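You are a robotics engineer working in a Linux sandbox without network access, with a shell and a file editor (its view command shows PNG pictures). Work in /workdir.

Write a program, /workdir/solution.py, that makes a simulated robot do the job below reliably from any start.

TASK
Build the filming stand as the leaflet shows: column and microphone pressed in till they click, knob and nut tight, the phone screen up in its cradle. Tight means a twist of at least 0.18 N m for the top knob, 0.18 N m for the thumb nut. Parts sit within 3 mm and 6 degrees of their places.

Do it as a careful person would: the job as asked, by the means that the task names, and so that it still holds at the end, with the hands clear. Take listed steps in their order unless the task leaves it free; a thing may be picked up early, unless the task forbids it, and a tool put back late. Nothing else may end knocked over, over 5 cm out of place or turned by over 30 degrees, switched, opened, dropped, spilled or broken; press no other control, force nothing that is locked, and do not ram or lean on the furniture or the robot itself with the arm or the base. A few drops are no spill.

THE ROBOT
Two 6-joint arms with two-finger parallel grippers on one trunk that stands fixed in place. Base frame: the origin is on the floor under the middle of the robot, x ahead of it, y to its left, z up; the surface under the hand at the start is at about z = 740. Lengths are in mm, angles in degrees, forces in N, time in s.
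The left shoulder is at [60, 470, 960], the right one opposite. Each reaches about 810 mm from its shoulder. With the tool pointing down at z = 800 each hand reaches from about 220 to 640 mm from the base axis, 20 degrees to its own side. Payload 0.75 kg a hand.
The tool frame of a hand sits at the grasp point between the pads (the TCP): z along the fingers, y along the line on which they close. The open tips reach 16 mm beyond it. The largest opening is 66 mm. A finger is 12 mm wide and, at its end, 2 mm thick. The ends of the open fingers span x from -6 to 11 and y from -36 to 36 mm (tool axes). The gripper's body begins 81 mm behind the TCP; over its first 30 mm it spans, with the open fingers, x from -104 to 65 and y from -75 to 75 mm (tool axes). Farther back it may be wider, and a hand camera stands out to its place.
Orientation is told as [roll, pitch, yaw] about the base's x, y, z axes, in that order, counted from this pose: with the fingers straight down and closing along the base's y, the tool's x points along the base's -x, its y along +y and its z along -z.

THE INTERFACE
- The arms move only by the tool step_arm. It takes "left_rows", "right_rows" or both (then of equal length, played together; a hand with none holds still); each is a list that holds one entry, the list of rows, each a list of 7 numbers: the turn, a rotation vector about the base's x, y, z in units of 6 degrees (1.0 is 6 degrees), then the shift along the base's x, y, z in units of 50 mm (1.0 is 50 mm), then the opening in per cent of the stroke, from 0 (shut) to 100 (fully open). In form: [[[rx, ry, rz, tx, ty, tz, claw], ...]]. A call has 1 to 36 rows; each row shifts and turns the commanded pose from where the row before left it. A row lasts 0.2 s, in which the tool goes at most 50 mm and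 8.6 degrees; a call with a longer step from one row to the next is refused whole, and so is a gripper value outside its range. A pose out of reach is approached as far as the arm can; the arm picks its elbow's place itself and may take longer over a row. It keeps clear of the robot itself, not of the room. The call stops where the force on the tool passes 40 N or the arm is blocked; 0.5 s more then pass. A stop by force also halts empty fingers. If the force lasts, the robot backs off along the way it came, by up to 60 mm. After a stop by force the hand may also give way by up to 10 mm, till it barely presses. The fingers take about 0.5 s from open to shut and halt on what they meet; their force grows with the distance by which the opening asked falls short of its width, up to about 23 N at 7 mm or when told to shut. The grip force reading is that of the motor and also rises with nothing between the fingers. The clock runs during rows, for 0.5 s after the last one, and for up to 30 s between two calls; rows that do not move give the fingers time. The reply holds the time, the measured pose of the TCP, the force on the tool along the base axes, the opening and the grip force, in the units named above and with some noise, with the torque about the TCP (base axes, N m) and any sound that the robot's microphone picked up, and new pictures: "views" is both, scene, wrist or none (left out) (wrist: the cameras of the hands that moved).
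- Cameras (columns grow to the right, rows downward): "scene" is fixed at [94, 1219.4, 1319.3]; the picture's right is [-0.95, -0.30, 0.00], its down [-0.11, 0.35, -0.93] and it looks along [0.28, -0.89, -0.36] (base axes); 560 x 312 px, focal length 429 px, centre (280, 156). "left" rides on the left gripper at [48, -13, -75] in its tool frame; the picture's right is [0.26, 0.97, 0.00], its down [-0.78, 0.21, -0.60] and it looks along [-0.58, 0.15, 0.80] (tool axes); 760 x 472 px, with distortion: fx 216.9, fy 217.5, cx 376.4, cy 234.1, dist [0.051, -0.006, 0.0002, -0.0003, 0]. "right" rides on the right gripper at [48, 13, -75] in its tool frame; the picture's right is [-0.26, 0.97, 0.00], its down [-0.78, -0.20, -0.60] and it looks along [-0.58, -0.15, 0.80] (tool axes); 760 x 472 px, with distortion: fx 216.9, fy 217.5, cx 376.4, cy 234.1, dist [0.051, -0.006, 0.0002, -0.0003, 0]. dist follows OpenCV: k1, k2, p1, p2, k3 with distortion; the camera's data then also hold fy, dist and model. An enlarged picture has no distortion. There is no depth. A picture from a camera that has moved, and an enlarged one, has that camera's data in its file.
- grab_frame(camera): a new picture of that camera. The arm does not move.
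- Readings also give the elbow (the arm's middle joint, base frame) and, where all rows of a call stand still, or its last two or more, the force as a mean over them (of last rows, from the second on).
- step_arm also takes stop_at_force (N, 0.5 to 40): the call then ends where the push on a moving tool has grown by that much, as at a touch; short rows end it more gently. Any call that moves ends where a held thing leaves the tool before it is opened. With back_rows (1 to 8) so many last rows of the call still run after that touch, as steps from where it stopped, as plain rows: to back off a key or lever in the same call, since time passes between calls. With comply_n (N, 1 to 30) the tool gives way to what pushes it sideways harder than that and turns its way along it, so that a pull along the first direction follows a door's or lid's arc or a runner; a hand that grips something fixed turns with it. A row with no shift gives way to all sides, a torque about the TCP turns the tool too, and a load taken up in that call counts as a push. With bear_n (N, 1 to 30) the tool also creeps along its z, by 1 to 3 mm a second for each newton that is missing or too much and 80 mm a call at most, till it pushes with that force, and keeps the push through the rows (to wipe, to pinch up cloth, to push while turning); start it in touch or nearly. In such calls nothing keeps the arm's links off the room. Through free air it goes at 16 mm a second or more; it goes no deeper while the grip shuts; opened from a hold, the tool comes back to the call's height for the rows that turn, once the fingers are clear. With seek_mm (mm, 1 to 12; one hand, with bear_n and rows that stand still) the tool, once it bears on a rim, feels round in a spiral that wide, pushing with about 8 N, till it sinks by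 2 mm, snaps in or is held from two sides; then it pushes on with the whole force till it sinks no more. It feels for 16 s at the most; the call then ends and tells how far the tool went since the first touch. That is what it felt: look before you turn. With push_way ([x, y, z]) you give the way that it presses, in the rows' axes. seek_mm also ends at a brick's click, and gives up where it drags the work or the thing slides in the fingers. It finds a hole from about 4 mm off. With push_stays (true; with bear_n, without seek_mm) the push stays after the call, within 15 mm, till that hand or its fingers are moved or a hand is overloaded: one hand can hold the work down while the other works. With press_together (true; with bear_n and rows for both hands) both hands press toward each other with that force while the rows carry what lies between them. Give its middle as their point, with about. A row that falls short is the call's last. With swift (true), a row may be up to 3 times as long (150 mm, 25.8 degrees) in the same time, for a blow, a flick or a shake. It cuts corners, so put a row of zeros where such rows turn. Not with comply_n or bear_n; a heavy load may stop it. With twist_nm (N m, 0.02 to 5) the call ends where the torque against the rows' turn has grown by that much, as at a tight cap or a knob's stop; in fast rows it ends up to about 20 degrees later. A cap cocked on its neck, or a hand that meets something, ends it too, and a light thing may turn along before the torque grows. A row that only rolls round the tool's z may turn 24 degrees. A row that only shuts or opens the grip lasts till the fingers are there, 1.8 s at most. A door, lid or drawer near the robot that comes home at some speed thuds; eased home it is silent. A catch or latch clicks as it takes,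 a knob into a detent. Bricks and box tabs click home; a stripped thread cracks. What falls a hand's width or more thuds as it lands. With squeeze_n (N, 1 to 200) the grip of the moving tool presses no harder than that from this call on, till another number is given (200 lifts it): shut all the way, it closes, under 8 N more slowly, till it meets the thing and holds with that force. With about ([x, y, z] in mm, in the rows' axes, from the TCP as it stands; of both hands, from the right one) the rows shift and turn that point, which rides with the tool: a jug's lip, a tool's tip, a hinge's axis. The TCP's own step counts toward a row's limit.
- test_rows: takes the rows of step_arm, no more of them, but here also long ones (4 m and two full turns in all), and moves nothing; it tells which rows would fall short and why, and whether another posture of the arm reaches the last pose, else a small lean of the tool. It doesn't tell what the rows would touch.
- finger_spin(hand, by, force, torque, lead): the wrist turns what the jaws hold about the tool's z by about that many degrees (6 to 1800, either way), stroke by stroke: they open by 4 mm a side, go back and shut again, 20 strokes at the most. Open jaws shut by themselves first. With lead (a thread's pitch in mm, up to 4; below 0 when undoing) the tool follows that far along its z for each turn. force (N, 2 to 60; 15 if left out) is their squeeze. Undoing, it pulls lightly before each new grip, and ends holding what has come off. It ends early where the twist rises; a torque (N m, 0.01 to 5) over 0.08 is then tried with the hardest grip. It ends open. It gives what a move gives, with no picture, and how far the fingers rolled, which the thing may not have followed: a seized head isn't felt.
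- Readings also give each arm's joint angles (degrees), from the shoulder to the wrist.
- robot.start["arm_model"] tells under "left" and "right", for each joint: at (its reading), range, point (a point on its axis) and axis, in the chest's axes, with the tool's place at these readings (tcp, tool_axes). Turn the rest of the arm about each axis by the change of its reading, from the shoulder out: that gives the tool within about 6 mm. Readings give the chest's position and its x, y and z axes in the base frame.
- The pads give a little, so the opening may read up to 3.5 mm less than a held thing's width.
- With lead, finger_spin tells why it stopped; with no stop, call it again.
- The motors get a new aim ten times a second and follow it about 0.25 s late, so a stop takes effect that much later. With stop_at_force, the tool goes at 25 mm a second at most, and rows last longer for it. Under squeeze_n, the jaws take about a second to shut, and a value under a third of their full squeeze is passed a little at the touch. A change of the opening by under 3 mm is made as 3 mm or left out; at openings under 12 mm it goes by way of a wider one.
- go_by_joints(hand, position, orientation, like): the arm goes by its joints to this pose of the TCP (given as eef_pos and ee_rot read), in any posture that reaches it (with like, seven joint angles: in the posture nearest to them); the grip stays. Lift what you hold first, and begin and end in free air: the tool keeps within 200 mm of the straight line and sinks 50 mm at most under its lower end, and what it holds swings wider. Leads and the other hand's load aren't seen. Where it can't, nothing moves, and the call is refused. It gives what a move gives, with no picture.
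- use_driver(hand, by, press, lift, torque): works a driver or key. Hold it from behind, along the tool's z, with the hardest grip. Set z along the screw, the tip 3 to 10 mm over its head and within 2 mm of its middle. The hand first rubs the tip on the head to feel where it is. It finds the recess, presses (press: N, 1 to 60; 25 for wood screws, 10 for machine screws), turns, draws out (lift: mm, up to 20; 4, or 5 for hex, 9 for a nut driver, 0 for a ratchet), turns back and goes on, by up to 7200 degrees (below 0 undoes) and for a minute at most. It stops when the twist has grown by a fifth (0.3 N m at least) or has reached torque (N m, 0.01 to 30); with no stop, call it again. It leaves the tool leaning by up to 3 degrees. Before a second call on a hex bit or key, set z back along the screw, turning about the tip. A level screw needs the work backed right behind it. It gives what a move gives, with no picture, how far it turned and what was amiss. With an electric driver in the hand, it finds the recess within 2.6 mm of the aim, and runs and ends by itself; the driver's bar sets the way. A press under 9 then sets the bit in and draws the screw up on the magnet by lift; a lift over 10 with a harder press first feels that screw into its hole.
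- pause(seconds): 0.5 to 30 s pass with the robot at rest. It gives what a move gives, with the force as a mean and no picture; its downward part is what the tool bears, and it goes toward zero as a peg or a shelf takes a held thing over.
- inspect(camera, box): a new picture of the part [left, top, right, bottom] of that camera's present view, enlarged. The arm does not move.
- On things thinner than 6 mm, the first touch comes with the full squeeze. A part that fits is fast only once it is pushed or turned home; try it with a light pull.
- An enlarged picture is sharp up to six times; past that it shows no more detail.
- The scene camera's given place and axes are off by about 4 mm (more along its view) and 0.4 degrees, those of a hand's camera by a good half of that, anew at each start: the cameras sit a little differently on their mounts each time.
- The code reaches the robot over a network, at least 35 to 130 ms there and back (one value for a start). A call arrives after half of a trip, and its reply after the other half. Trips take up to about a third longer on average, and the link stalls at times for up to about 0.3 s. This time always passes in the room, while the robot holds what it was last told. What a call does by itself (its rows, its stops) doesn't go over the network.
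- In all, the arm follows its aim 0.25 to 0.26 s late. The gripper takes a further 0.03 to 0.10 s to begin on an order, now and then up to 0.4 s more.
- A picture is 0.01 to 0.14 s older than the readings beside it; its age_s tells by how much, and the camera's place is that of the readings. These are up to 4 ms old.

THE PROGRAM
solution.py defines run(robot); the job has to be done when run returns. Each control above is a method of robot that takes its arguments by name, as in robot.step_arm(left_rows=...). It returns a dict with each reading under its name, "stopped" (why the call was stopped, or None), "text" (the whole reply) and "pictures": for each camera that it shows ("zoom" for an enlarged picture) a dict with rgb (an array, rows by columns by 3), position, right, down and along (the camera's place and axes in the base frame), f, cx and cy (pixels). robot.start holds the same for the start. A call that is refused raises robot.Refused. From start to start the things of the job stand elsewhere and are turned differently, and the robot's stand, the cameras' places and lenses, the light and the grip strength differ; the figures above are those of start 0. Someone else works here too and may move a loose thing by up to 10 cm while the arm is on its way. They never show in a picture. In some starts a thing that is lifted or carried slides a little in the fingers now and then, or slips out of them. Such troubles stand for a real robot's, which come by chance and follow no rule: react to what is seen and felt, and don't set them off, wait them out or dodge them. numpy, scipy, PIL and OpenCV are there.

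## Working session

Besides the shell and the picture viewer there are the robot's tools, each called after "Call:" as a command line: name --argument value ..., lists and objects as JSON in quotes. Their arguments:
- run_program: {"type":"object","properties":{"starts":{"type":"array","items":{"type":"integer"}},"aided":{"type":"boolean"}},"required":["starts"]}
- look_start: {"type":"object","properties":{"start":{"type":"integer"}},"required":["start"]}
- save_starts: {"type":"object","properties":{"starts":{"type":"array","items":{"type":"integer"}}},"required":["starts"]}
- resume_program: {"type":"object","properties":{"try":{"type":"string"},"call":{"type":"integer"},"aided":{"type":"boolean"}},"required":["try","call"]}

Start 0 reads:
time_s: 0.0
left_eef_pos: [334.1, 113.0, 1017.1]
left_ee_rot: [0.8, 0.5, -0.2]
left_contact_force: [-0.1, 0.1, -0.2]
left_moment: [0.01, 0.0, 0.0]
left_width: 65.9
left_grasp_force: 0.0
left_joint angles: [52.5, 18.9, 0.0, 72.5, -0.1, 89.5, 52.3]
left_elbow: [153.0, 348.0, 1225.0]
right_eef_pos: [313.0, -163.9, 1043.4]
right_ee_rot: [-0.7, 0.5, 0.2]
right_contact_force: [-0.3, -0.2, 0.3]
right_moment: [-0.02, 0.01, 0.01]
right_width: 65.9
right_grasp_force: 0.1
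right_joint angles: [50.5, 7.9, 0.0, 83.2, 0.0, 89.8, 50.2]
right_elbow: [124.1, -393.1, 1249.1]
chest position: [-0.0, 0.0, 960.0]
chest axes: [[1.0, 0.0, 0.0], [0.0, 1.0, 0.0], [0.0, 0.0, 1.0]]
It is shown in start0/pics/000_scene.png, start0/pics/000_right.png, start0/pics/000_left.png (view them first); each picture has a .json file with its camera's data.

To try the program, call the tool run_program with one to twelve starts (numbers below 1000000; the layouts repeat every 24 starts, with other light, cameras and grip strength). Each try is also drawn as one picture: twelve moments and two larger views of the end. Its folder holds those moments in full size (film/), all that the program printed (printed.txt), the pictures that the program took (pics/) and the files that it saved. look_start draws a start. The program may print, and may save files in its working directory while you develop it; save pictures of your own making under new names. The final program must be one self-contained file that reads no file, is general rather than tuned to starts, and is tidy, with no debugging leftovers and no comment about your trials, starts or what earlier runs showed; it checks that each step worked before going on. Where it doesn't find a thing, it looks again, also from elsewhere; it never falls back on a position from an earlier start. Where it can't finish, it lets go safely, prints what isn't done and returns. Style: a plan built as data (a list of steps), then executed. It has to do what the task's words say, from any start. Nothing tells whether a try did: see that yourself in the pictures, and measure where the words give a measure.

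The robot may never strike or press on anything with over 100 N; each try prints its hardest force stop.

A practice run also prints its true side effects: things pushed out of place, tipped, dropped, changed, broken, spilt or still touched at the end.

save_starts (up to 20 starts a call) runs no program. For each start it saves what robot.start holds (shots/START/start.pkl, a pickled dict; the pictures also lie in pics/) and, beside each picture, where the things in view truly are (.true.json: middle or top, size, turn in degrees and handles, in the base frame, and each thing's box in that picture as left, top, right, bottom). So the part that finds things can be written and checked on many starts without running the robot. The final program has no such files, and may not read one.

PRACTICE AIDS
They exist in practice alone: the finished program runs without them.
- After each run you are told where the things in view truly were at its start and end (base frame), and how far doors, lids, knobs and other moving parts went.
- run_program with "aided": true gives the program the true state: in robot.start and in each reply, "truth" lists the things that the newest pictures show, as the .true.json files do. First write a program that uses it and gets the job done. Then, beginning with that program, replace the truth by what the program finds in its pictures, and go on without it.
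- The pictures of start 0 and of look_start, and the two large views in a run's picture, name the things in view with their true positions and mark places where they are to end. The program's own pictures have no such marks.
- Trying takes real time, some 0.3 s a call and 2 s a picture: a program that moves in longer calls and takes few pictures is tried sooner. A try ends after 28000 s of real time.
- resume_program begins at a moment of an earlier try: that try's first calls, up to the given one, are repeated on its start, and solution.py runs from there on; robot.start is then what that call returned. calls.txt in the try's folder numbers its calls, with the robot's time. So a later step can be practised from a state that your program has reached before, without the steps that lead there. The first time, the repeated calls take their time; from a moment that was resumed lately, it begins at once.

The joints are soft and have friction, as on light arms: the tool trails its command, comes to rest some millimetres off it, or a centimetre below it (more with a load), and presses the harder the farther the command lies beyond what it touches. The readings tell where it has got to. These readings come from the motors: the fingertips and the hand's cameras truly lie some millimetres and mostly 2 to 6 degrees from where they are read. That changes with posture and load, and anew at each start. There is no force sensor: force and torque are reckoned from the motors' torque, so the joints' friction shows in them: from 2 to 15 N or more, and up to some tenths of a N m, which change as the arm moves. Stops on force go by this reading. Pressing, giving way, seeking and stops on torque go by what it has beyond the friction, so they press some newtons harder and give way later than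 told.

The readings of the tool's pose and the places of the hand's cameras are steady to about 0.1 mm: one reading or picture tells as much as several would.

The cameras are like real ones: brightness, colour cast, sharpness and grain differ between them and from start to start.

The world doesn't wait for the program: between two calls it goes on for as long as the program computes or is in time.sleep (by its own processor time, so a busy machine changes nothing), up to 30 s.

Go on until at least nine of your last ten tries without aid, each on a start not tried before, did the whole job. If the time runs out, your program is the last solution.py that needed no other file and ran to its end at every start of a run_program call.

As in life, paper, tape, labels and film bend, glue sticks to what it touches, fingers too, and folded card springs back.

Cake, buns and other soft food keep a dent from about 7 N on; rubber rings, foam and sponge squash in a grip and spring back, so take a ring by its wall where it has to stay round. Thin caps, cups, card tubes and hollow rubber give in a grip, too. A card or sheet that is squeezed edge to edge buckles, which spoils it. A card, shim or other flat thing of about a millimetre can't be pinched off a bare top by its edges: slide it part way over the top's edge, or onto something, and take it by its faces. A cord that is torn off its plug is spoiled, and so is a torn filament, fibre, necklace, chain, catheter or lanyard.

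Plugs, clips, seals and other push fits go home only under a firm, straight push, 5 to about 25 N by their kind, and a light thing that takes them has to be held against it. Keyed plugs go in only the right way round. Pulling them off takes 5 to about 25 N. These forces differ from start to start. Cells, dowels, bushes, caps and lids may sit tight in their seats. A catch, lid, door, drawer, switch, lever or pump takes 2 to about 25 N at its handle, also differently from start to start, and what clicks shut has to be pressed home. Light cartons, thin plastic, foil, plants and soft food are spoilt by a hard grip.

```bash
cd /workdir; ls -laR . | head -60; cat start0/pics/*.json; nproc; free -g; python3 -c "import cv2, scipy, numpy; print(cv2.__version__, scipy.__version__, numpy.__version__)"; python3 --version; pip list 2>/dev/null
```

```text
.:
total 16
drwxr-xr-x  4 agent agent 4096 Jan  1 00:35 .
drwxr-xr-x 22 root  root  4096 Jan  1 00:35 ..
drwxr-xr-x  2 agent agent 4096 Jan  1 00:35 pics
drwxr-xr-x  3 agent agent 4096 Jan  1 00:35 start0

./pics:
total 8
drwxr-xr-x 2 agent agent 4096 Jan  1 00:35 .
drwxr-xr-x 4 agent agent 4096 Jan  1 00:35 ..

./start0:
total 12
drwxr-xr-x 3 agent agent 4096 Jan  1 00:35 .
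drwxr-xr-x 4 agent agent 4096 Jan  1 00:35 ..
drwxr-xr-x 2 agent agent 4096 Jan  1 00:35 pics

./start0/pics:
total 1244
drwxr-xr-x 2 agent agent   4096 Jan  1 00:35 .
drwxr-xr-x 3 agent agent   4096 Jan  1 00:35 ..
-rw-r--r-- 1 agent agent    271 Jan  1  1970 000_left.json
-rw-r--r-- 1 agent agent 515576 Jan  1  1970 000_left.png
-rw-r--r-- 1 agent agent    275 Jan  1  1970 000_right.json
-rw-r--r-- 1 agent agent 463158 Jan  1  1970 000_right.png
-rw-r--r-- 1 agent agent    196 Jan  1  1970 000_scene.json
-rw-r--r-- 1 agent agent 269364 Jan  1  1970 000_scene.png
{"position": [287.3, 99.6, 1092.3], "right": [-0.2513, 0.9678, 0.0151], "down": [0.782, 0.1938, 0.5925], "along": [0.5705, 0.1607, -0.8054], "f": 216.9, "cx": 376.4, "cy": 234.1, "fy": 217.5, "dist": [0.051, -0.006, 0.0002, -0.0003, 0], "model": "radial", "age_s": 0.024}{"position": [265.5, -150.4, 1118.8], "right": [0.2536, 0.9672, -0.0155], "down": [0.7821, -0.1955, 0.5917], "along": [0.5693, -0.1622, -0.806], "f": 216.9, "cx": 376.4, "cy": 234.1, "fy": 217.5, "dist": [0.051, -0.006, 0.0002, -0.0003, 0], "model": "radial", "age_s": 0.056}{"position": [94.0, 1219.4, 1319.3], "right": [-0.9545, -0.2984, 0.0], "down": [-0.1085, 0.3471, -0.9315], "along": [0.2779, -0.8891, -0.3637], "f": 428.6, "cx": 280.0, "cy": 156.0, "age_s": 0.04}2
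               total        used        free      shared  buff/cache   available
Mem:               3           0           3           0           0           3
Swap:              0           0           0
4.12.0 1.16.1 2.3.5
Python 3.13.15
```

View /workdir/start0/pics/000_scene.png

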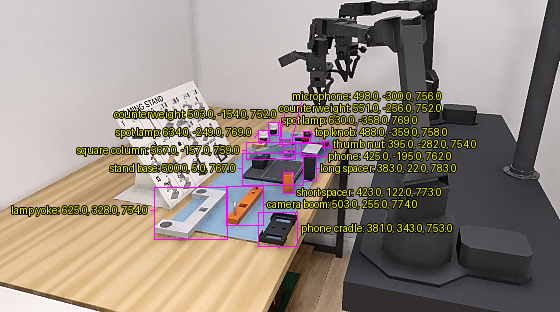

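View /workdir/start0/pics/000_right.png

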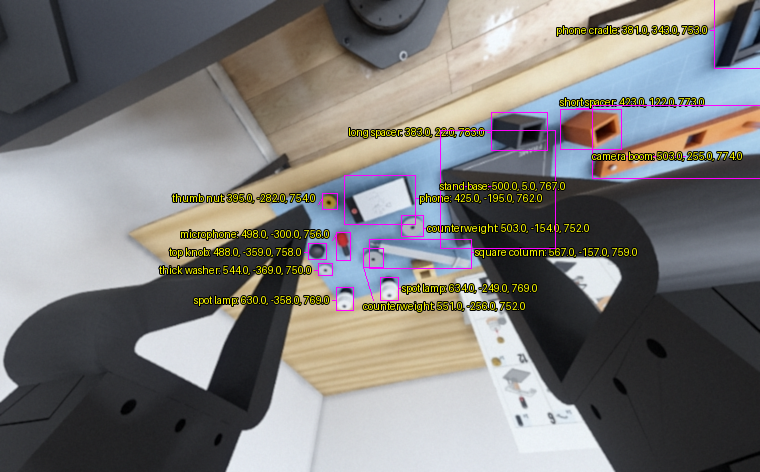

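View /workdir/start0/pics/000_left.png

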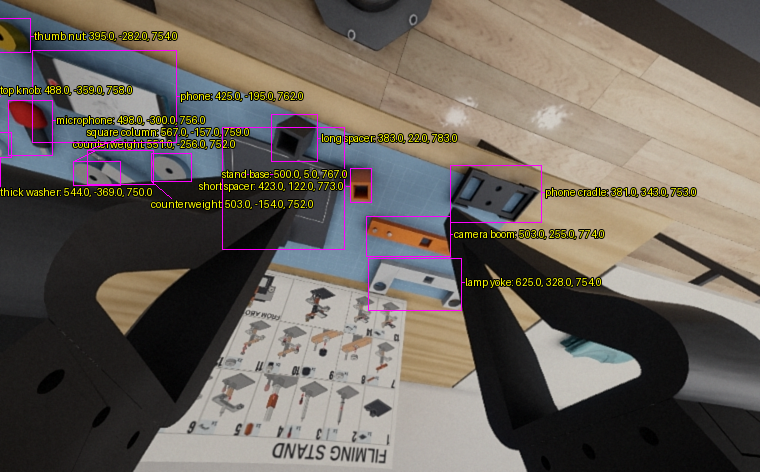

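Call:
save_starts --starts '[0,1,2,3,4,5,6,7,8,9,10,11]'

```text
shots/0: start.pkl, pics/000_scene.true.json, pics/000_right.true.json, pics/000_left.true.json
shots/1: start.pkl, pics/000_scene.true.json, pics/000_right.true.json, pics/000_left.true.json
shots/2: start.pkl, pics/000_scene.true.json, pics/000_right.true.json, pics/000_left.true.json
shots/3: start.pkl, pics/000_scene.true.json, pics/000_right.true.json, pics/000_left.true.json
shots/4: start.pkl, pics/000_scene.true.json, pics/000_right.true.json, pics/000_left.true.json
shots/5: start.pkl, pics/000_scene.true.json, pics/000_right.true.json, pics/000_left.true.json
shots/6: start.pkl, pics/000_scene.true.json, pics/000_right.true.json, pics/000_left.true.json
shots/7: start.pkl, pics/000_scene.true.json, pics/000_right.true.json, pics/000_left.true.json
shots/8: start.pkl, pics/000_scene.true.json, pics/000_right.true.json, pics/000_left.true.json
shots/9: start.pkl, pics/000_scene.true.json, pics/000_right.true.json, pics/000_left.true.json
shots/10: start.pkl, pics/000_scene.true.json, pics/000_right.true.json, pics/000_left.true.json
shots/11: start.pkl, pics/000_scene.true.json, pics/000_right.true.json, pics/000_left.true.json
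```

Call:
look_start --start 1

```text
time_s: 0.0
left_eef_pos: [286.6, 34.8, 1044.2]
left_ee_rot: [0.9, 0.4, -0.3]
left_contact_force: [-1.1, -0.2, 0.1]
left_moment: [-0.01, -0.03, 0.01]
left_width: 66.0
left_grasp_force: 0.0
left_joint angles: [62.5, 29.3, 0.0, 50.8, 0.0, 100.9, 62.2]
left_elbow: [152.0, 293.9, 1192.9]
right_eef_pos: [381.0, -387.4, 1068.4]
right_ee_rot: [-0.4, 0.6, 0.0]
right_contact_force: [0.1, -0.2, -1.0]
right_moment: [0.03, -0.05, 0.03]
right_width: 66.0
right_grasp_force: 0.0
right_joint angles: [14.6, -4.9, 0.0, 94.1, -0.2, 91.5, 14.5]
right_elbow: [92.8, -462.1, 1263.9]
chest position: [-0.1, 0.0, 960.0]
chest axes: [[1.0, 0.0, 0.0], [0.0, 1.0, 0.0], [0.0, 0.0, 1.0]]
pictures: runs/002_start1/pics/000_scene.png, runs/002_start1/pics/000_right.png, runs/002_start1/pics/000_left.png
```

```bash
cd /workdir; cat shots/0/pics/000_scene.true.json; echo; cat shots/0/pics/000_left.true.json; echo; python3 -c "
import pickle
d=pickle.load(open('shots/0/start.pkl','rb'))
for k,v in d.items():
    if k=='pictures':
        for c,p in v.items(): print(c,{a:(b if a!='rgb' else b.shape) for a,b in p.items()})
    else: print(k,repr(v))
"
```

```text
{"time_s": 0.0, "things": [{"name": "short spacer", "centre": [423.0, 122.0, 773.0], "size": [30.0, 30.0, 55.0], "yaw": -163.0, "tilt": 0, "foot_top_z": [746.0, 801.0], "box": [283, 172, 293, 193]}, {"name": "long spacer", "centre": [383.0, 22.0, 783.0], "size": [30.0, 30.0, 75.0], "yaw": -8.0, "tilt": 0, "foot_top_z": [746.0, 821.0], "box": [303, 154, 316, 181]}, {"name": "lamp yoke", "centre": [625.0, 328.0, 754.0], "size": [234.0, 92.0, 16.0], "yaw": 90.0, "tilt": 0, "foot_top_z": [746.0, 762.0], "box": [154, 187, 227, 239]}, {"name": "spot lamp", "centre": [634.0, -249.0, 769.0], "size": [40.0, 40.0, 46.0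], "yaw": -109.0, "tilt": 0, "foot_top_z": [746.0, 792.0], "box": [258, 130, 269, 141]}, {"name": "spot lamp", "centre": [630.0, -358.0, 769.0], "size": [40.0, 40.0, 46.0], "yaw": -91.0, "tilt": 0, "foot_top_z": [746.0, 792.0], "box": [268, 122, 278, 135]}, {"name": "camera boom", "centre": [503.0, 255.0, 774.0], "size": [32.0, 190.0, 56.0], "yaw": 0.0, "tilt": 0, "foot_top_z": [746.0, 801.0], "box": [226, 186, 263, 225]}, {"name": "thick washer", "centre": [544.0, -369.0, 750.0], "size": [30.0, 29.0, 9.0], "yaw": 93.0, "tilt": 0, "foot_top_z": [746.0, 755.0]}, {"name": "counterweight", "centre": [503.0, -154.0, 752.0], "size": [42.0, 40.0, 12.0], "yaw": 10.0, "tilt": 0, "foot_top_z": [746.0, 758.0], "box": [283, 150, 295, 157]}, {"name": "counterweight", "centre": [551.0, -256.0, 752.0], "size": [42.0, 40.0, 12.0], "yaw": -65.0, "tilt": 0, "foot_top_z": [746.0, 758.0], "box": [279, 139, 290, 144]}, {"name": "phone cradle", "centre": [381.0, 343.0, 753.0], "size": [125.0, 63.0, 15.0], "yaw": 91.0, "tilt": 0, "foot_top_z": [746.0, 761.0], "box": [258, 212, 297, 246]}, {"name": "phone", "centre": [425.0, -195.0, 762.0], "size": [118.0, 56.0, 9.0], "yaw": -90.0, "tilt": 0, "foot_top_z": [758.0, 767.0], "box": [301, 142, 324, 156]}, {"name": "square column", "centre": [567.0, -157.0, 759.0], "size": [30.0, 30.0, 218.0], "yaw": -122.0, "tilt": 92, "foot_top_z": [740.0, 777.0], "box": [246, 142, 295, 159]}, {"name": "top knob", "centre": [488.0, -359.0, 758.0], "size": [32.0, 31.0, 24.0], "yaw": -180.0, "tilt": 0, "foot_top_z": [746.0, 770.0], "box": [303, 131, 311, 137]}, {"name": "thumb nut", "centre": [395.0, -282.0, 754.0], "size": [26.0, 25.0, 16.0], "yaw": 101.0, "tilt": 0, "foot_top_z": [746.0, 762.0], "box": [322, 141, 329, 147]}, {"name": "microphone", "centre": [498.0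, -300.0, 756.0], "size": [23.0, 23.0, 74.0], "yaw": -12.0, "tilt": 83, "foot_top_z": [740.0, 772.0], "box": [292, 137, 310, 143]}, {"name": "stand base", "centre": [500.0, 5.0, 767.0], "size": [170.0, 170.0, 42.0], "yaw": -90.0, "tilt": 0, "foot_top_z": [746.0, 788.0], "box": [242, 153, 303, 185]}]}
{"time_s": 0.0, "things": [{"name": "short spacer", "centre": [423.0, 122.0, 773.0], "size": [30.0, 30.0, 55.0], "yaw": -163.0, "tilt": 0, "foot_top_z": [746.0, 801.0], "box": [350, 168, 371, 202]}, {"name": "long spacer", "centre": [383.0, 22.0, 783.0], "size": [30.0, 30.0, 75.0], "yaw": -8.0, "tilt": 0, "foot_top_z": [746.0, 821.0], "box": [271, 114, 317, 161]}, {"name": "lamp yoke", "centre": [625.0, 328.0, 754.0], "size": [234.0, 92.0, 16.0], "yaw": 90.0, "tilt": 0, "foot_top_z": [746.0, 762.0], "box": [368, 258, 461, 310]}, {"name": "spot lamp", "centre": [634.0, -249.0, 769.0], "size": [40.0, 40.0, 46.0], "yaw": -109.0, "tilt": 0, "foot_top_z": [746.0, 792.0]}, {"name": "spot lamp", "centre": [630.0, -358.0, 769.0], "size": [40.0, 40.0, 46.0], "yaw": -91.0, "tilt": 0, "foot_top_z": [746.0, 792.0]}, {"name": "camera boom", "centre": [503.0, 255.0, 774.0], "size": [32.0, 190.0, 56.0], "yaw": 0.0, "tilt": 0, "foot_top_z": [746.0, 801.0], "box": [366, 216, 450, 256]}, {"name": "thick washer", "centre": [544.0, -369.0, 750.0], "size": [30.0, 29.0, 9.0], "yaw": 93.0, "tilt": 0, "foot_top_z": [746.0, 755.0], "box": [-26, 132, 11, 157]}, {"name": "counterweight", "centre": [503.0, -154.0, 752.0], "size": [42.0, 40.0, 12.0], "yaw": 10.0, "tilt": 0, "foot_top_z": [746.0, 758.0], "box": [151, 153, 191, 181]}, {"name": "counterweight", "centre": [551.0, -256.0, 752.0], "size": [42.0, 40.0, 12.0], "yaw": -65.0, "tilt": 0, "foot_top_z": [746.0, 758.0], "box": [73, 161, 120, 185]}, {"name":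 "phone cradle", "centre": [381.0, 343.0, 753.0], "size": [125.0, 63.0, 15.0], "yaw": 91.0, "tilt": 0, "foot_top_z": [746.0, 761.0], "box": [450, 165, 541, 222]}, {"name": "phone", "centre": [425.0, -195.0, 762.0], "size": [118.0, 56.0, 9.0], "yaw": -90.0, "tilt": 0, "foot_top_z": [758.0, 767.0], "box": [32, 50, 176, 142]}, {"name": "square column", "centre": [567.0, -157.0, 759.0], "size": [30.0, 30.0, 218.0], "yaw": -122.0, "tilt": 92, "foot_top_z": [740.0, 777.0], "box": [87, 150, 153, 184]}, {"name": "top knob", "centre": [488.0, -359.0, 758.0], "size": [32.0, 31.0, 24.0], "yaw": -180.0, "tilt": 0, "foot_top_z": [746.0, 770.0], "box": [-27, 92, -8, 118]}, {"name": "thumb nut", "centre": [395.0, -282.0, 754.0], "size": [26.0, 25.0, 16.0], "yaw": 101.0, "tilt": 0, "foot_top_z": [746.0, 762.0], "box": [-21, 18, 30, 52]}, {"name": "microphone", "centre": [498.0, -300.0, 756.0], "size": [23.0, 23.0, 74.0], "yaw": -12.0, "tilt": 83, "foot_top_z": [740.0, 772.0], "box": [8, 100, 52, 155]}, {"name": "stand base", "centre": [500.0, 5.0, 767.0], "size": [170.0, 170.0, 42.0], "yaw": -90.0, "tilt": 0, "foot_top_z": [746.0, 788.0], "box": [222, 127, 344, 249]}]}
stopped None
text 'time_s: 0.0\nleft_eef_pos: [334.1, 113.0, 1017.1]\nleft_ee_rot: [0.8, 0.5, -0.2]\nleft_contact_force: [-0.1, 0.1, -0.2]\nleft_moment: [0.01, 0.0, 0.0]\nleft_width: 65.9\nleft_grasp_force: 0.0\nleft_joint angles: [52.5, 18.9, 0.0, 72.5, -0.1, 89.5, 52.3]\nleft_elbow: [153.0, 348.0, 1225.0]\nright_eef_pos: [313.0, -163.9, 1043.4]\nright_ee_rot: [-0.7, 0.5, 0.2]\nright_contact_force: [-0.3, -0.2, 0.3]\nright_moment: [-0.02, 0.01, 0.01]\nright_width: 65.9\nright_grasp_force: 0.1\nright_joint angles: [50.5, 7.9, 0.0, 83.2, 0.0, 89.8, 50.2]\nright_elbow: [124.1, -393.1, 1249.1]\nchest position: [-0.0, 0.0, 960.0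]\nchest axes: [[1.0, 0.0, 0.0], [0.0, 1.0, 0.0], [0.0, 0.0, 1.0]]'
time_s 0.0
left_eef_pos [334.1, 113.0, 1017.1]
left_ee_rot [0.8, 0.5, -0.2]
left_contact_force [-0.1, 0.1, -0.2]
left_moment [0.01, 0.0, 0.0]
left_width 65.9
left_grasp_force 0.0
left_joint angles [52.5, 18.9, 0.0, 72.5, -0.1, 89.5, 52.3]
left_elbow [153.0, 348.0, 1225.0]
right_eef_pos [313.0, -163.9, 1043.4]
right_ee_rot [-0.7, 0.5, 0.2]
right_contact_force [-0.3, -0.2, 0.3]
right_moment [-0.02, 0.01, 0.01]
right_width 65.9
right_grasp_force 0.1
right_joint angles [50.5, 7.9, 0.0, 83.2, 0.0, 89.8, 50.2]
right_elbow [124.1, -393.1, 1249.1]
chest position [-0.0, 0.0, 960.0]
chest axes [[1.0, 0.0, 0.0], [0.0, 1.0, 0.0], [0.0, 0.0, 1.0]]
scene {'position': array([  94. , 1219.4, 1319.3]), 'right': array([-0.9545, -0.2984,  0.    ]), 'down': array([-0.1085,  0.3471, -0.9315]), 'along': array([ 0.2779, -0.8891, -0.3637]), 'f': 428.6, 'cx': 280.0, 'cy': 156.0, 'age_s': 0.04, 'rgb': (312, 560, 3)}
right {'position': array([ 265.5, -150.4, 1118.8]), 'right': array([ 0.2536,  0.9672, -0.0155]), 'down': array([ 0.7821, -0.1955,  0.5917]), 'along': array([ 0.5693, -0.1622, -0.806 ]), 'f': 216.9, 'cx': 376.4, 'cy': 234.1, 'fy': 217.5, 'dist': array([ 0.051 , -0.006 ,  0.0002, -0.0003,  0.    ]), 'model': 'radial', 'age_s': 0.056, 'rgb': (472, 760, 3)}
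left {'position': array([ 287.3,   99.6, 1092.3]), 'right': array([-0.2513,  0.9678,  0.0151]), 'down': array([0.782 , 0.1938, 0.5925]), 'along': array([ 0.5705,  0.1607, -0.8054]), 'f': 216.9, 'cx': 376.4, 'cy': 234.1, 'fy': 217.5, 'dist': array([ 0.051 , -0.006 ,  0.0002, -0.0003,  0.    ]), 'model': 'radial', 'age_s': 0.024, 'rgb': (472, 760, 3)}
arm_model {'left': {'at': [52.52, 18.9, 0.0, 72.54, -0.1, 89.52, 52.29], 'range': [[-175.0, 175.0], [-104.0, 70.0], [0.0, 0.0], [2.0, 178.0], [-175.0, 175.0], [-105.0, 126.0], [-175.0, 175.0]], 'point': [[60.0, 470.0, -48.0], [60.0, 470.0, 0.0], [60.0, 470.0, 0.0], [153.4, 348.2, 264.5], [275.1, 189.5, 259.5], [335.9, 110.2, 257.0], [335.0, 111.7, 152.3]], 'axis': [[0.0, 0.0, -1.0], [0.7936, 0.6085, 0.0], [0.0, 0.0, 0.0], [0.7936, 0.6085, 0.0], [-0.6083, 0.7933, 0.0251], [0.7936, 0.6084, 0.0018], [0.0088, -0.0144, 0.9999]], 'slides': [False, False, False, False, False, False, False], 'tcp': [334.2, 113.0, 57.3], 'tool_axes': [[-1.0, 0.0033, 0.0081], [0.0034, 0.9999, 0.0143], [-0.008, 0.0144, -0.9999]]}, 'right': {'at': [50.46, 7.93, 0.0, 83.18, -0.01, 89.81, 50.18], 'range': [[-175.0, 175.0], [-104.0, 70.0], [0.0, 0.0], [2.0, 178.0], [-175.0, 175.0], [-105.0, 126.0], [-175.0, 175.0]], 'point': [[60.0, -470.0, -48.1], [60.0, -470.0, 0.0], [60.0, -470.0, 0.0], [123.9, -392.6, 288.9], [251.2, -238.4, 285.0], [314.8, -161.3, 283.1], [313.8, -162.6, 178.3]], 'axis': [[0.0, 0.0, 1.0], [-0.7712, 0.6366, 0.0], [0.0, 0.0, 0.0], [-0.7712, 0.6366, 0.0], [0.6365, 0.771, -0.0194], [-0.7712, 0.6366, -0.0002], [-0.0101, -0.0126, -0.9999]], 'slides': [False, False, False, False, False, False, False], 'tcp': [312.9, -163.8, 83.4], 'tool_axes': [[-0.9999, -0.0041, 0.0093], [-0.0042, 0.9999, -0.0125], [-0.0093, -0.0126, -0.9999]]}}
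```

View /workdir/runs/002_start1/pics/000_scene.png

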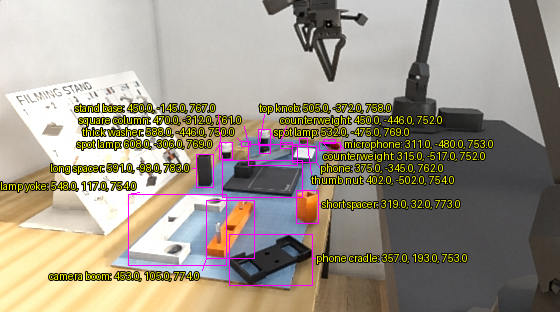

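View /workdir/shots/1/pics/000_left.png

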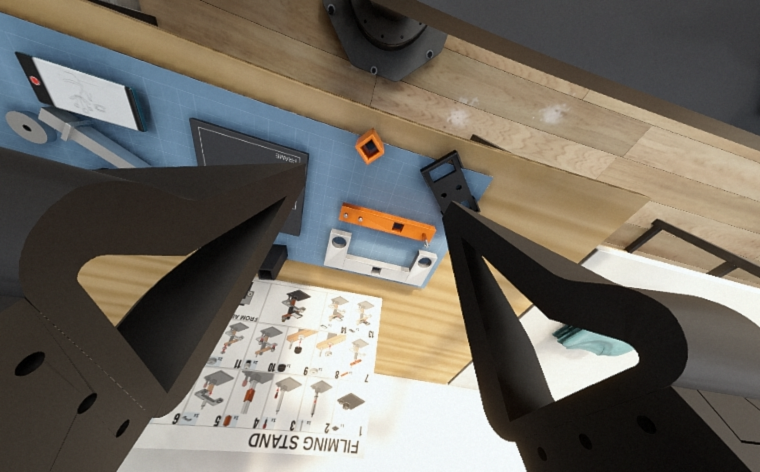

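```bash
cd /workdir; cat > solution.py <<'EOF'
import numpy as np
from PIL import Image
def run(robot):
    def save(r,name,key='zoom'):
        Image.fromarray(r['pictures'][key]['rgb']).save(name)
        print(name,{k:(v if k!='rgb' else v.shape) for k,v in r['pictures'][key].items()})
    r=robot.inspect(camera='left',box=[150,260,420,472]); save(r,'leaf0.png'); print(r['text'])
    r=robot.step_arm(left_rows=[[[0,-1,0,0.2,-0.1,-0.1,100]]*6+[[0,0,0,0,0,0,100]]*3],views='both'); print(r['text'])
    save(r,'l1.png','left')
    r=robot.inspect(camera='left',box=[200,150,520,400]); save(r,'leaf1.png')
    r=robot.inspect(camera='scene',box=[100,80,340,260]); save(r,'scene1.png')
EOF
```

```text
(no output)
```

Call:
run_program --starts '[0]' --aided true

```text
start 0: the program ran to its end; ended at 3 s after 4 calls; force stops 0; side effects: none; picture: runs/003_start0/film.png
truly, at the start (base frame, mm): short spacer middle [423.0, 122.0, 773.0], turned -163.0 degrees; long spacer middle [383.0, 22.0, 783.0], turned -8.0 degrees; lamp yoke middle [625.0, 328.0, 754.0], turned 90.0 degrees; spot lamp middle [634.0, -249.0, 769.0], turned -109.0 degrees; spot lamp middle [630.0, -358.0, 769.0], turned -91.0 degrees; camera boom middle [503.0, 255.0, 774.0], turned 0.0 degrees; thick washer middle [544.0, -369.0, 750.0], turned 93.0 degrees; counterweight middle [503.0, -154.0, 752.0], turned 10.0 degrees; counterweight middle [551.0, -256.0, 752.0], turned -65.0 degrees; phone cradle middle [381.0, 343.0, 753.0], turned 91.0 degrees; phone middle [425.0, -195.0, 762.0], turned -90.0 degrees; square column middle [567.0, -157.0, 759.0], turned -122.0 degrees; top knob middle [488.0, -359.0, 758.0], turned -180.0 degrees; thumb nut middle [395.0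, -282.0, 754.0], turned 101.0 degrees; microphone middle [498.0, -300.0, 756.0], turned -12.0 degrees; stand base middle [500.0, 5.0, 767.0], turned -90.0 degrees
truly, at the end (base frame, mm): short spacer middle [423.0, 122.0, 773.0], turned -163.0 degrees; long spacer middle [383.0, 22.0, 783.0], turned -8.0 degrees; lamp yoke middle [625.0, 328.0, 754.0], turned 90.0 degrees; spot lamp middle [634.0, -249.0, 769.0], turned -109.0 degrees; spot lamp middle [630.0, -358.0, 769.0], turned -91.0 degrees; camera boom middle [503.0, 255.0, 774.0], turned 0.0 degrees; thick washer middle [544.0, -369.0, 750.0], turned 93.0 degrees; counterweight middle [503.0, -154.0, 752.0], turned 10.0 degrees; counterweight middle [551.0, -256.0, 752.0], turned -65.0 degrees; phone cradle middle [381.0, 343.0, 753.0], turned 91.0 degrees; phone middle [425.0, -195.0, 762.0], turned -90.0 degrees; square column middle [567.0, -157.0, 759.0], turned -122.0 degrees; top knob middle [488.0, -359.0, 758.0], turned -180.0 degrees; thumb nut middle [395.0, -282.0, 754.0], turned 101.0 degrees; microphone middle [498.0, -300.0, 756.0], turned -12.0 degrees; stand base middle [500.0, 5.0, 767.0], turned -90.0 degrees
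leaf0.png {'position': array([ 287.3,   99.6, 1092.3]), 'right': array([-0.2513,  0.9678,  0.0151]), 'down': array([0.782 , 0.1938, 0.5925]), 'along': array([ 0.5705,  0.1607, -0.8054]), 'f': 509.5, 'cx': 582.9, 'cy': -58.1, 'age_s': 0.037, 'rgb': (473, 760, 3)}
2.35 times; it has an f, cx and cy of its own
time_s: 2.7
left_eef_pos: [394.1, 83.2, 990.5]
left_ee_rot: [0.6, -35.7, -0.5]
left_contact_force: [0.9, -1.7, 1.5]
left_mean force: [0.65, -1.47, 1.47]
left_moment: [0.04, 0.09, 0.03]
left_width: 65.9
left_grasp_force: 0.0
left_joint angles: [60.7, 18.9, 0.0, 84.9, -35.3, 62.3, 73.4]
left_elbow: [134.8, 336.1, 1224.0]
right_eef_pos: [313.2, -163.9, 1043.5]
right_ee_rot: [-0.7, 0.5, 0.2]
right_contact_force: [-0.3, -1.5, -0.8]
right_mean force: [-0.37, -1.23, -0.68]
right_moment: [0.03, 0.0, -0.03]
right_width: 65.9
right_grasp_force: 0.0
right_joint angles: [50.5, 7.9, 0.0, 83.1, -0.1, 89.8, 50.2]
right_elbow: [124.1, -393.1, 1249.1]
left joints allow a turn about the tool's z of: [240.0, -100.0]
chest position: [-0.0, 0.0, 960.0]
chest axes: [[1.0, 0.0, 0.0], [0.0, 1.0, 0.0], [0.0, 0.0, 1.0]]
l1.png {'position': array([ 311.7,   70.6, 1023.5]), 'right': array([-0.2051,  0.9686, -0.1407]), 'down': array([0.2829, 0.1963, 0.9388]), 'along': array([ 0.937 ,  0.1528, -0.3144]), 'f': 216.9, 'cx': 376.4, 'cy': 234.1, 'fy': 217.5, 'dist': array([ 0.051 , -0.006 ,  0.0002, -0.0003,  0.    ]), 'model': 'radial', 'age_s': 0.04, 'rgb': (472, 760, 3)}
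leaf1.png {'position': array([ 311.7,   70.6, 1023.5]), 'right': array([-0.2051,  0.9686, -0.1406]), 'down': array([0.283 , 0.1962, 0.9388]), 'along': array([ 0.9369,  0.1528, -0.3144]), 'f': 419.6, 'cx': 409.4, 'cy': 160.8, 'age_s': 0.039, 'rgb': (473, 760, 3)}
scene1.png {'position': array([  94. , 1219.4, 1319.3]), 'right': array([-0.9545, -0.2984,  0.    ]), 'down': array([-0.1085,  0.3471, -0.9315]), 'along': array([ 0.2779, -0.8891, -0.3637]), 'f': 742.9, 'cx': 384.0, 'cy': 131.7, 'age_s': 0.054, 'rgb': (312, 560, 3)}
```

```bash
cd /workdir; ls -R runs/003_start0 | head -50; cat runs/003_start0/calls.txt; ls
```

```text
runs/003_start0:
calls.txt
film
film.png
l1.png
leaf0.png
leaf1.png
pics
printed.txt
scene1.png
solution.py

runs/003_start0/film:
00_0s.png
01_0s.png
02_0s.png
03_3s.png
04_3s.png
05_3s.png
06_3s.png
07_3s.png
08_3s.png
09_3s.png
10_3s.png
11_3s.png

runs/003_start0/pics:
000_left.json
000_left.png
000_right.json
000_right.png
000_scene.json
000_scene.png
001_zoom.json
001_zoom.png
002_left.json
002_left.png
002_scene.json
002_scene.png
003_zoom.json
003_zoom.png
004_zoom.json
004_zoom.png
1 0.1 s inspect
2 2.7 s step_arm
3 3.0 s inspect
4 3.3 s inspect
pics
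runs
shots
solution.py
start0
```

View /workdir/runs/003_start0/l1.png

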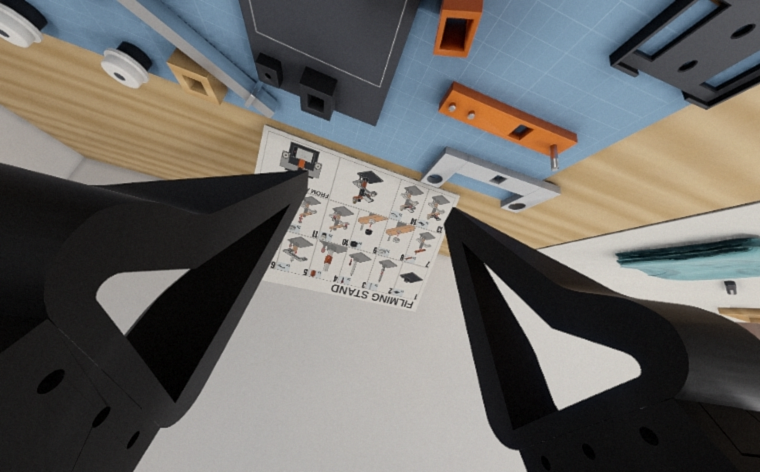

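View /workdir/runs/003_start0/leaf0.png

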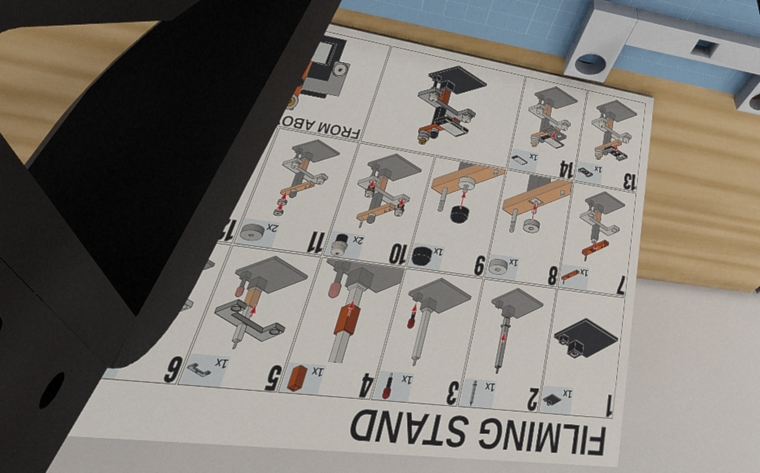

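View /workdir/runs/003_start0/film.png

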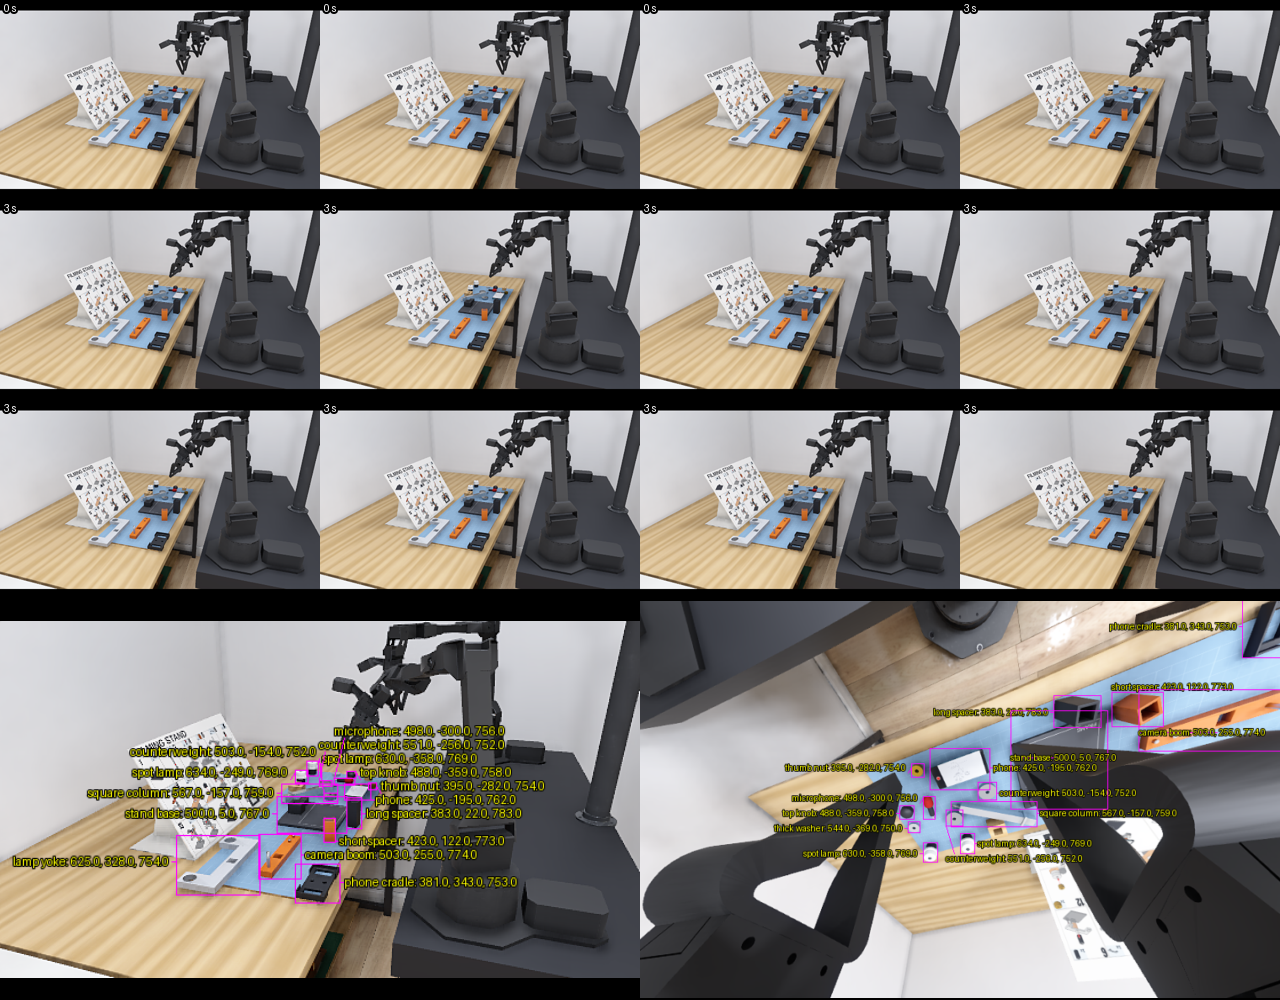

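```bash
cd /workdir; cat > solution.py <<'EOF'
import numpy as np
from PIL import Image
def run(robot):
    def save(r,name,key='zoom'):
        Image.fromarray(r['pictures'][key]['rgb'][::-1,::-1]).save(name)
        print(name,{k:(v if k!='rgb' else v.shape) for k,v in r['pictures'][key].items()})
    r=robot.step_arm(left_rows=[[[0,-1,0,0.5,0.05,-0.05,100]]*10+[[0,0,0,0,0,0,100]]*3],views='both'); print(r['text'])
    save(r,'l1.png','left')
    k=0
    for y in (20,90,160):
        for x in (220,330,440):
            r=robot.inspect(camera='left',box=[x,y,x+130,y+81]); save(r,'leaf%d.png'%k); k+=1
    r=robot.inspect(camera='left',box=[200,20,580,256]); save(r,'leafall.png')
EOF
```

```text
(no output)
```

Call:
run_program --starts '[0]' --aided true

```text
start 0: the program ran to its end; ended at 6 s after 11 calls; force stops 0; side effects: none; picture: runs/004_start0/film.png
truly, at the start (base frame, mm): short spacer middle [423.0, 122.0, 773.0], turned -163.0 degrees; long spacer middle [383.0, 22.0, 783.0], turned -8.0 degrees; lamp yoke middle [625.0, 328.0, 754.0], turned 90.0 degrees; spot lamp middle [634.0, -249.0, 769.0], turned -109.0 degrees; spot lamp middle [630.0, -358.0, 769.0], turned -91.0 degrees; camera boom middle [503.0, 255.0, 774.0], turned 0.0 degrees; thick washer middle [544.0, -369.0, 750.0], turned 93.0 degrees; counterweight middle [503.0, -154.0, 752.0], turned 10.0 degrees; counterweight middle [551.0, -256.0, 752.0], turned -65.0 degrees; phone cradle middle [381.0, 343.0, 753.0], turned 91.0 degrees; phone middle [425.0, -195.0, 762.0], turned -90.0 degrees; square column middle [567.0, -157.0, 759.0], turned -122.0 degrees; top knob middle [488.0, -359.0, 758.0], turned -180.0 degrees; thumb nut middle [395.0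, -282.0, 754.0], turned 101.0 degrees; microphone middle [498.0, -300.0, 756.0], turned -12.0 degrees; stand base middle [500.0, 5.0, 767.0], turned -90.0 degrees
truly, at the end (base frame, mm): short spacer middle [423.0, 122.0, 773.0], turned -163.0 degrees; long spacer middle [383.0, 22.0, 783.0], turned -8.0 degrees; lamp yoke middle [625.0, 328.0, 754.0], turned 90.0 degrees; spot lamp middle [634.0, -249.0, 769.0], turned -109.0 degrees; spot lamp middle [630.0, -358.0, 769.0], turned -91.0 degrees; camera boom middle [503.0, 255.0, 774.0], turned 0.0 degrees; thick washer middle [544.0, -369.0, 750.0], turned 93.0 degrees; counterweight middle [503.0, -154.0, 752.0], turned 10.0 degrees; counterweight middle [551.0, -256.0, 752.0], turned -65.0 degrees; phone cradle middle [381.0, 343.0, 753.0], turned 91.0 degrees; phone middle [425.0, -195.0, 762.0], turned -90.0 degrees; square column middle [567.0, -157.0, 759.0], turned -122.0 degrees; top knob middle [488.0, -359.0, 758.0], turned -180.0 degrees; thumb nut middle [395.0, -282.0, 754.0], turned 101.0 degrees; microphone middle [498.0, -300.0, 756.0], turned -12.0 degrees; stand leaflet middle [789.0, 110.0, 873.0], turned -91.0 degrees
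.1194,  0.1989,  0.9728]), 'along': array([0.9847, 0.1491, 0.0904]), 'f': 1315.6, 'cx': 913.2, 'cy': 1246.0, 'age_s': 0.048, 'rgb': (473, 760, 3)}
leaf1.png {'position': array([493.1, 127.1, 990.6]), 'right': array([-0.127 ,  0.9687, -0.2135]), 'down': array([-0.1193,  0.1988,  0.9728]), 'along': array([0.9847, 0.149 , 0.0904]), 'f': 1296.5, 'cx': 271.7, 'cy': 1237.1, 'age_s': 0.047, 'rgb': (473, 760, 3)}
leaf2.png {'position': array([493.1, 127.1, 990.6]), 'right': array([-0.127 ,  0.9687, -0.2135]), 'down': array([-0.1193,  0.1987,  0.9728]), 'along': array([0.9847, 0.149 , 0.0903]), 'f': 1317.1, 'cx': -367.0, 'cy': 1242.7, 'age_s': 0.022, 'rgb': (473, 760, 3)}
leaf3.png {'position': array([493.1, 127.1, 990.5]), 'right': array([-0.127 ,  0.9687, -0.2134]), 'down': array([-0.1192,  0.1987,  0.9728]), 'along': array([0.9847, 0.1489, 0.0903]), 'f': 1289.1, 'cx': 908.9, 'cy': 836.5, 'age_s': 0.032, 'rgb': (473, 760, 3)}
leaf4.png {'position': array([493.1, 127.1, 990.5]), 'right': array([-0.1269,  0.9687, -0.2133]), 'down': array([-0.1192,  0.1986,  0.9729]), 'along': array([0.9847, 0.1489, 0.0902]), 'f': 1280.2, 'cx': 272.0, 'cy': 835.4, 'age_s': 0.031, 'rgb': (473, 760, 3)}
leaf5.png {'position': array([493.1, 127.1, 990.4]), 'right': array([-0.1269,  0.9688, -0.2133]), 'down': array([-0.1191,  0.1986,  0.9729]), 'along': array([0.9847, 0.1488, 0.0902]), 'f': 1286.7, 'cx': -358.1, 'cy': 832.5, 'age_s': 0.03, 'rgb': (473, 760, 3)}
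leaf6.png {'position': array([493.1, 127.1, 990.4]), 'right': array([-0.1269,  0.9688, -0.2132]), 'down': array([-0.119 ,  0.1985,  0.9729]), 'along': array([0.9847, 0.1488, 0.0902]), 'f': 1276.8, 'cx': 906.3, 'cy': 432.3, 'age_s': 0.039, 'rgb': (473, 760, 3)}
leaf7.png {'position': array([493.1, 127.1, 990.3]), 'right': array([-0.1269,  0.9688, -0.2131]), 'down': array([-0.119 ,  0.1985,  0.9729]), 'along': array([0.9847, 0.1487, 0.0901]), 'f': 1275.6, 'cx': 271.9, 'cy': 431.9, 'age_s': 0.025, 'rgb': (473, 760, 3)}
leaf8.png {'position': array([493.1, 127.1, 990.3]), 'right': array([-0.1268,  0.9688, -0.2131]), 'down': array([-0.1189,  0.1984,  0.9729]), 'along': array([0.9848, 0.1487, 0.0901]), 'f': 1280.5, 'cx': -358.7, 'cy': 432.1, 'age_s': 0.024, 'rgb': (473, 760, 3)}
leafall.png {'position': array([493.1, 127.1, 990.2]), 'right': array([-0.1268,  0.9688, -0.213 ]), 'down': array([-0.1189,  0.1984,  0.9729]), 'along': array([0.9848, 0.1486, 0.09  ]), 'f': 448.6, 'cx': 354.0, 'cy': 425.9, 'age_s': 0.02, 'rgb': (473, 760, 3)}
```

View /workdir/runs/004_start0/leafall.png

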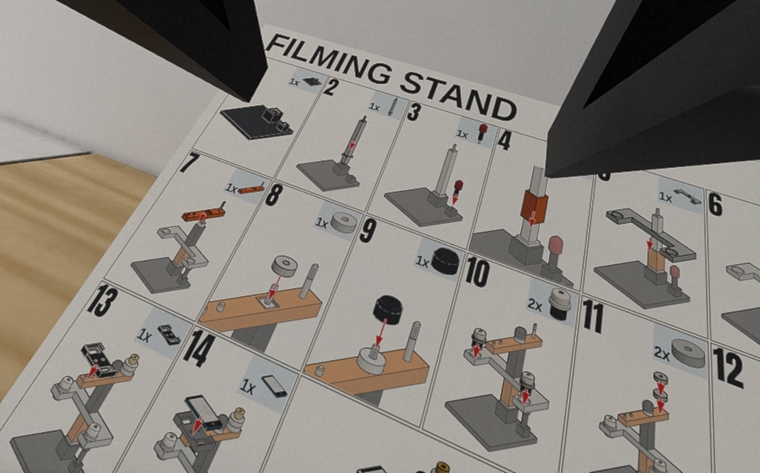

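```bash
cd /workdir; cat > solution.py <<'EOF'
import numpy as np, pickle
from PIL import Image
def run(robot):
    out=[]
    r=robot.step_arm(left_rows=[[[0,-1,0,0.35,-0.03,0.0,100]]*10+[[0,0,0,0,0,0,100]]*3],views='both')
    print([t for t in r['truth'] if 'leaf' in t['name']] if isinstance(r['truth'],list) else r['truth'])
    out.append(r['pictures']['left'])
    for y in (-0,75):
        for x in (220,340,460):
            r=robot.inspect(camera='left',box=[x,y,x+140,y+87]); out.append(r['pictures']['zoom'])
    r=robot.step_arm(left_rows=[[[0,-1,0,0,0,0.0,100]]*3+[[0,0,0,0,0,0,100]]*3],views='both')
    out.append(r['pictures']['left'])
    for y in (40,110):
        for x in (220,340,460):
            r=robot.inspect(camera='left',box=[x,y,x+140,y+87]); out.append(r['pictures']['zoom'])
    pickle.dump(out,open('leaf.pkl','wb'))
EOF
```

```text
(no output)
```

Call:
run_program --starts '[0]' --aided true

```text
start 0: the program ran to its end; ended at 6 s after 14 calls; force stops 0; side effects: none; picture: runs/005_start0/film.png
truly, at the start (base frame, mm): short spacer middle [423.0, 122.0, 773.0], turned -163.0 degrees; long spacer middle [383.0, 22.0, 783.0], turned -8.0 degrees; lamp yoke middle [625.0, 328.0, 754.0], turned 90.0 degrees; spot lamp middle [634.0, -249.0, 769.0], turned -109.0 degrees; spot lamp middle [630.0, -358.0, 769.0], turned -91.0 degrees; camera boom middle [503.0, 255.0, 774.0], turned 0.0 degrees; thick washer middle [544.0, -369.0, 750.0], turned 93.0 degrees; counterweight middle [503.0, -154.0, 752.0], turned 10.0 degrees; counterweight middle [551.0, -256.0, 752.0], turned -65.0 degrees; phone cradle middle [381.0, 343.0, 753.0], turned 91.0 degrees; phone middle [425.0, -195.0, 762.0], turned -90.0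 degrees; square column middle [567.0, -157.0, 759.0], turned -122.0 degrees; top knob middle [488.0, -359.0, 758.0], turned -180.0 degrees; thumb nut middle [395.0, -282.0, 754.0], turned 101.0 degrees; microphone middle [498.0, -300.0, 756.0], turned -12.0 degrees; stand base middle [500.0, 5.0, 767.0], turned -90.0 degrees
truly, at the end (base frame, mm): short spacer middle [423.0, 122.0, 773.0], turned -163.0 degrees; long spacer middle [383.0, 22.0, 783.0], turned -8.0 degrees; lamp yoke middle [625.0, 328.0, 754.0], turned 90.0 degrees; spot lamp middle [634.0, -249.0, 769.0], turned -109.0 degrees; spot lamp middle [630.0, -358.0, 769.0], turned -91.0 degrees; camera boom middle [503.0, 255.0, 774.0], turned 0.0 degrees; thick washer middle [544.0, -369.0, 750.0], turned 93.0 degrees; counterweight middle [503.0, -154.0, 752.0], turned 10.0 degrees; counterweight middle [551.0, -256.0, 752.0], turned -65.0 degrees; phone cradle middle [381.0, 343.0, 753.0], turned 91.0 degrees; phone middle [425.0, -195.0, 762.0], turned -90.0 degrees; square column middle [567.0, -157.0, 759.0], turned -122.0 degrees; top knob middle [488.0, -359.0, 758.0], turned -180.0 degrees; thumb nut middle [395.0, -282.0, 754.0], turned 101.0 degrees; microphone middle [498.0, -300.0, 756.0], turned -12.0 degrees; stand base middle [500.0, 5.0, 767.0], turned -90.0 degrees
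[]
```

```bash
cd /workdir; mkdir -p dev; cat > dev/leaf.py <<'EOF'
import pickle,numpy as np,cv2
from PIL import Image
o=pickle.load(open('runs/005_start0/leaf.pkl','rb'))
# plane guess
c=np.array([789,110,873.]); 
import sys
tilt=np.radians(float(sys.argv[1]))
u=np.array([0,-1,0.]); v=-np.array([np.sin(tilt),0,np.cos(tilt)])
S=4.2;W,H=1800,1400
X,Y=np.meshgrid((np.arange(W)-W/2)/S,(np.arange(H)-H/2)/S)
P=c+X[...,None]*u+Y[...,None]*v
for name,idx in (('a',range(1,7)),('b',range(8,14))):
  img=np.zeros((H,W,3),np.uint8)
  for i in idx:
    p=o[i]; d=P-p['position']; z=d@p['along']
    mx=(p['f']*(d@p['right'])/z+p['cx']).astype('f'); my=(p['f']*(d@p['down'])/z+p['cy']).astype('f')
    m=(mx>1)&(mx<758)&(my>1)&(my<470)&(z>0)
    w=cv2.remap(p['rgb'],mx,my,cv2.INTER_CUBIC); img[m]=w[m]
  img=np.clip(img*1.5,0,255).astype(np.uint8)
  Image.fromarray(img).save('dev/leaf_%s.png'%name)
EOF
python3 dev/leaf.py 25
```

```text
(no output)
```

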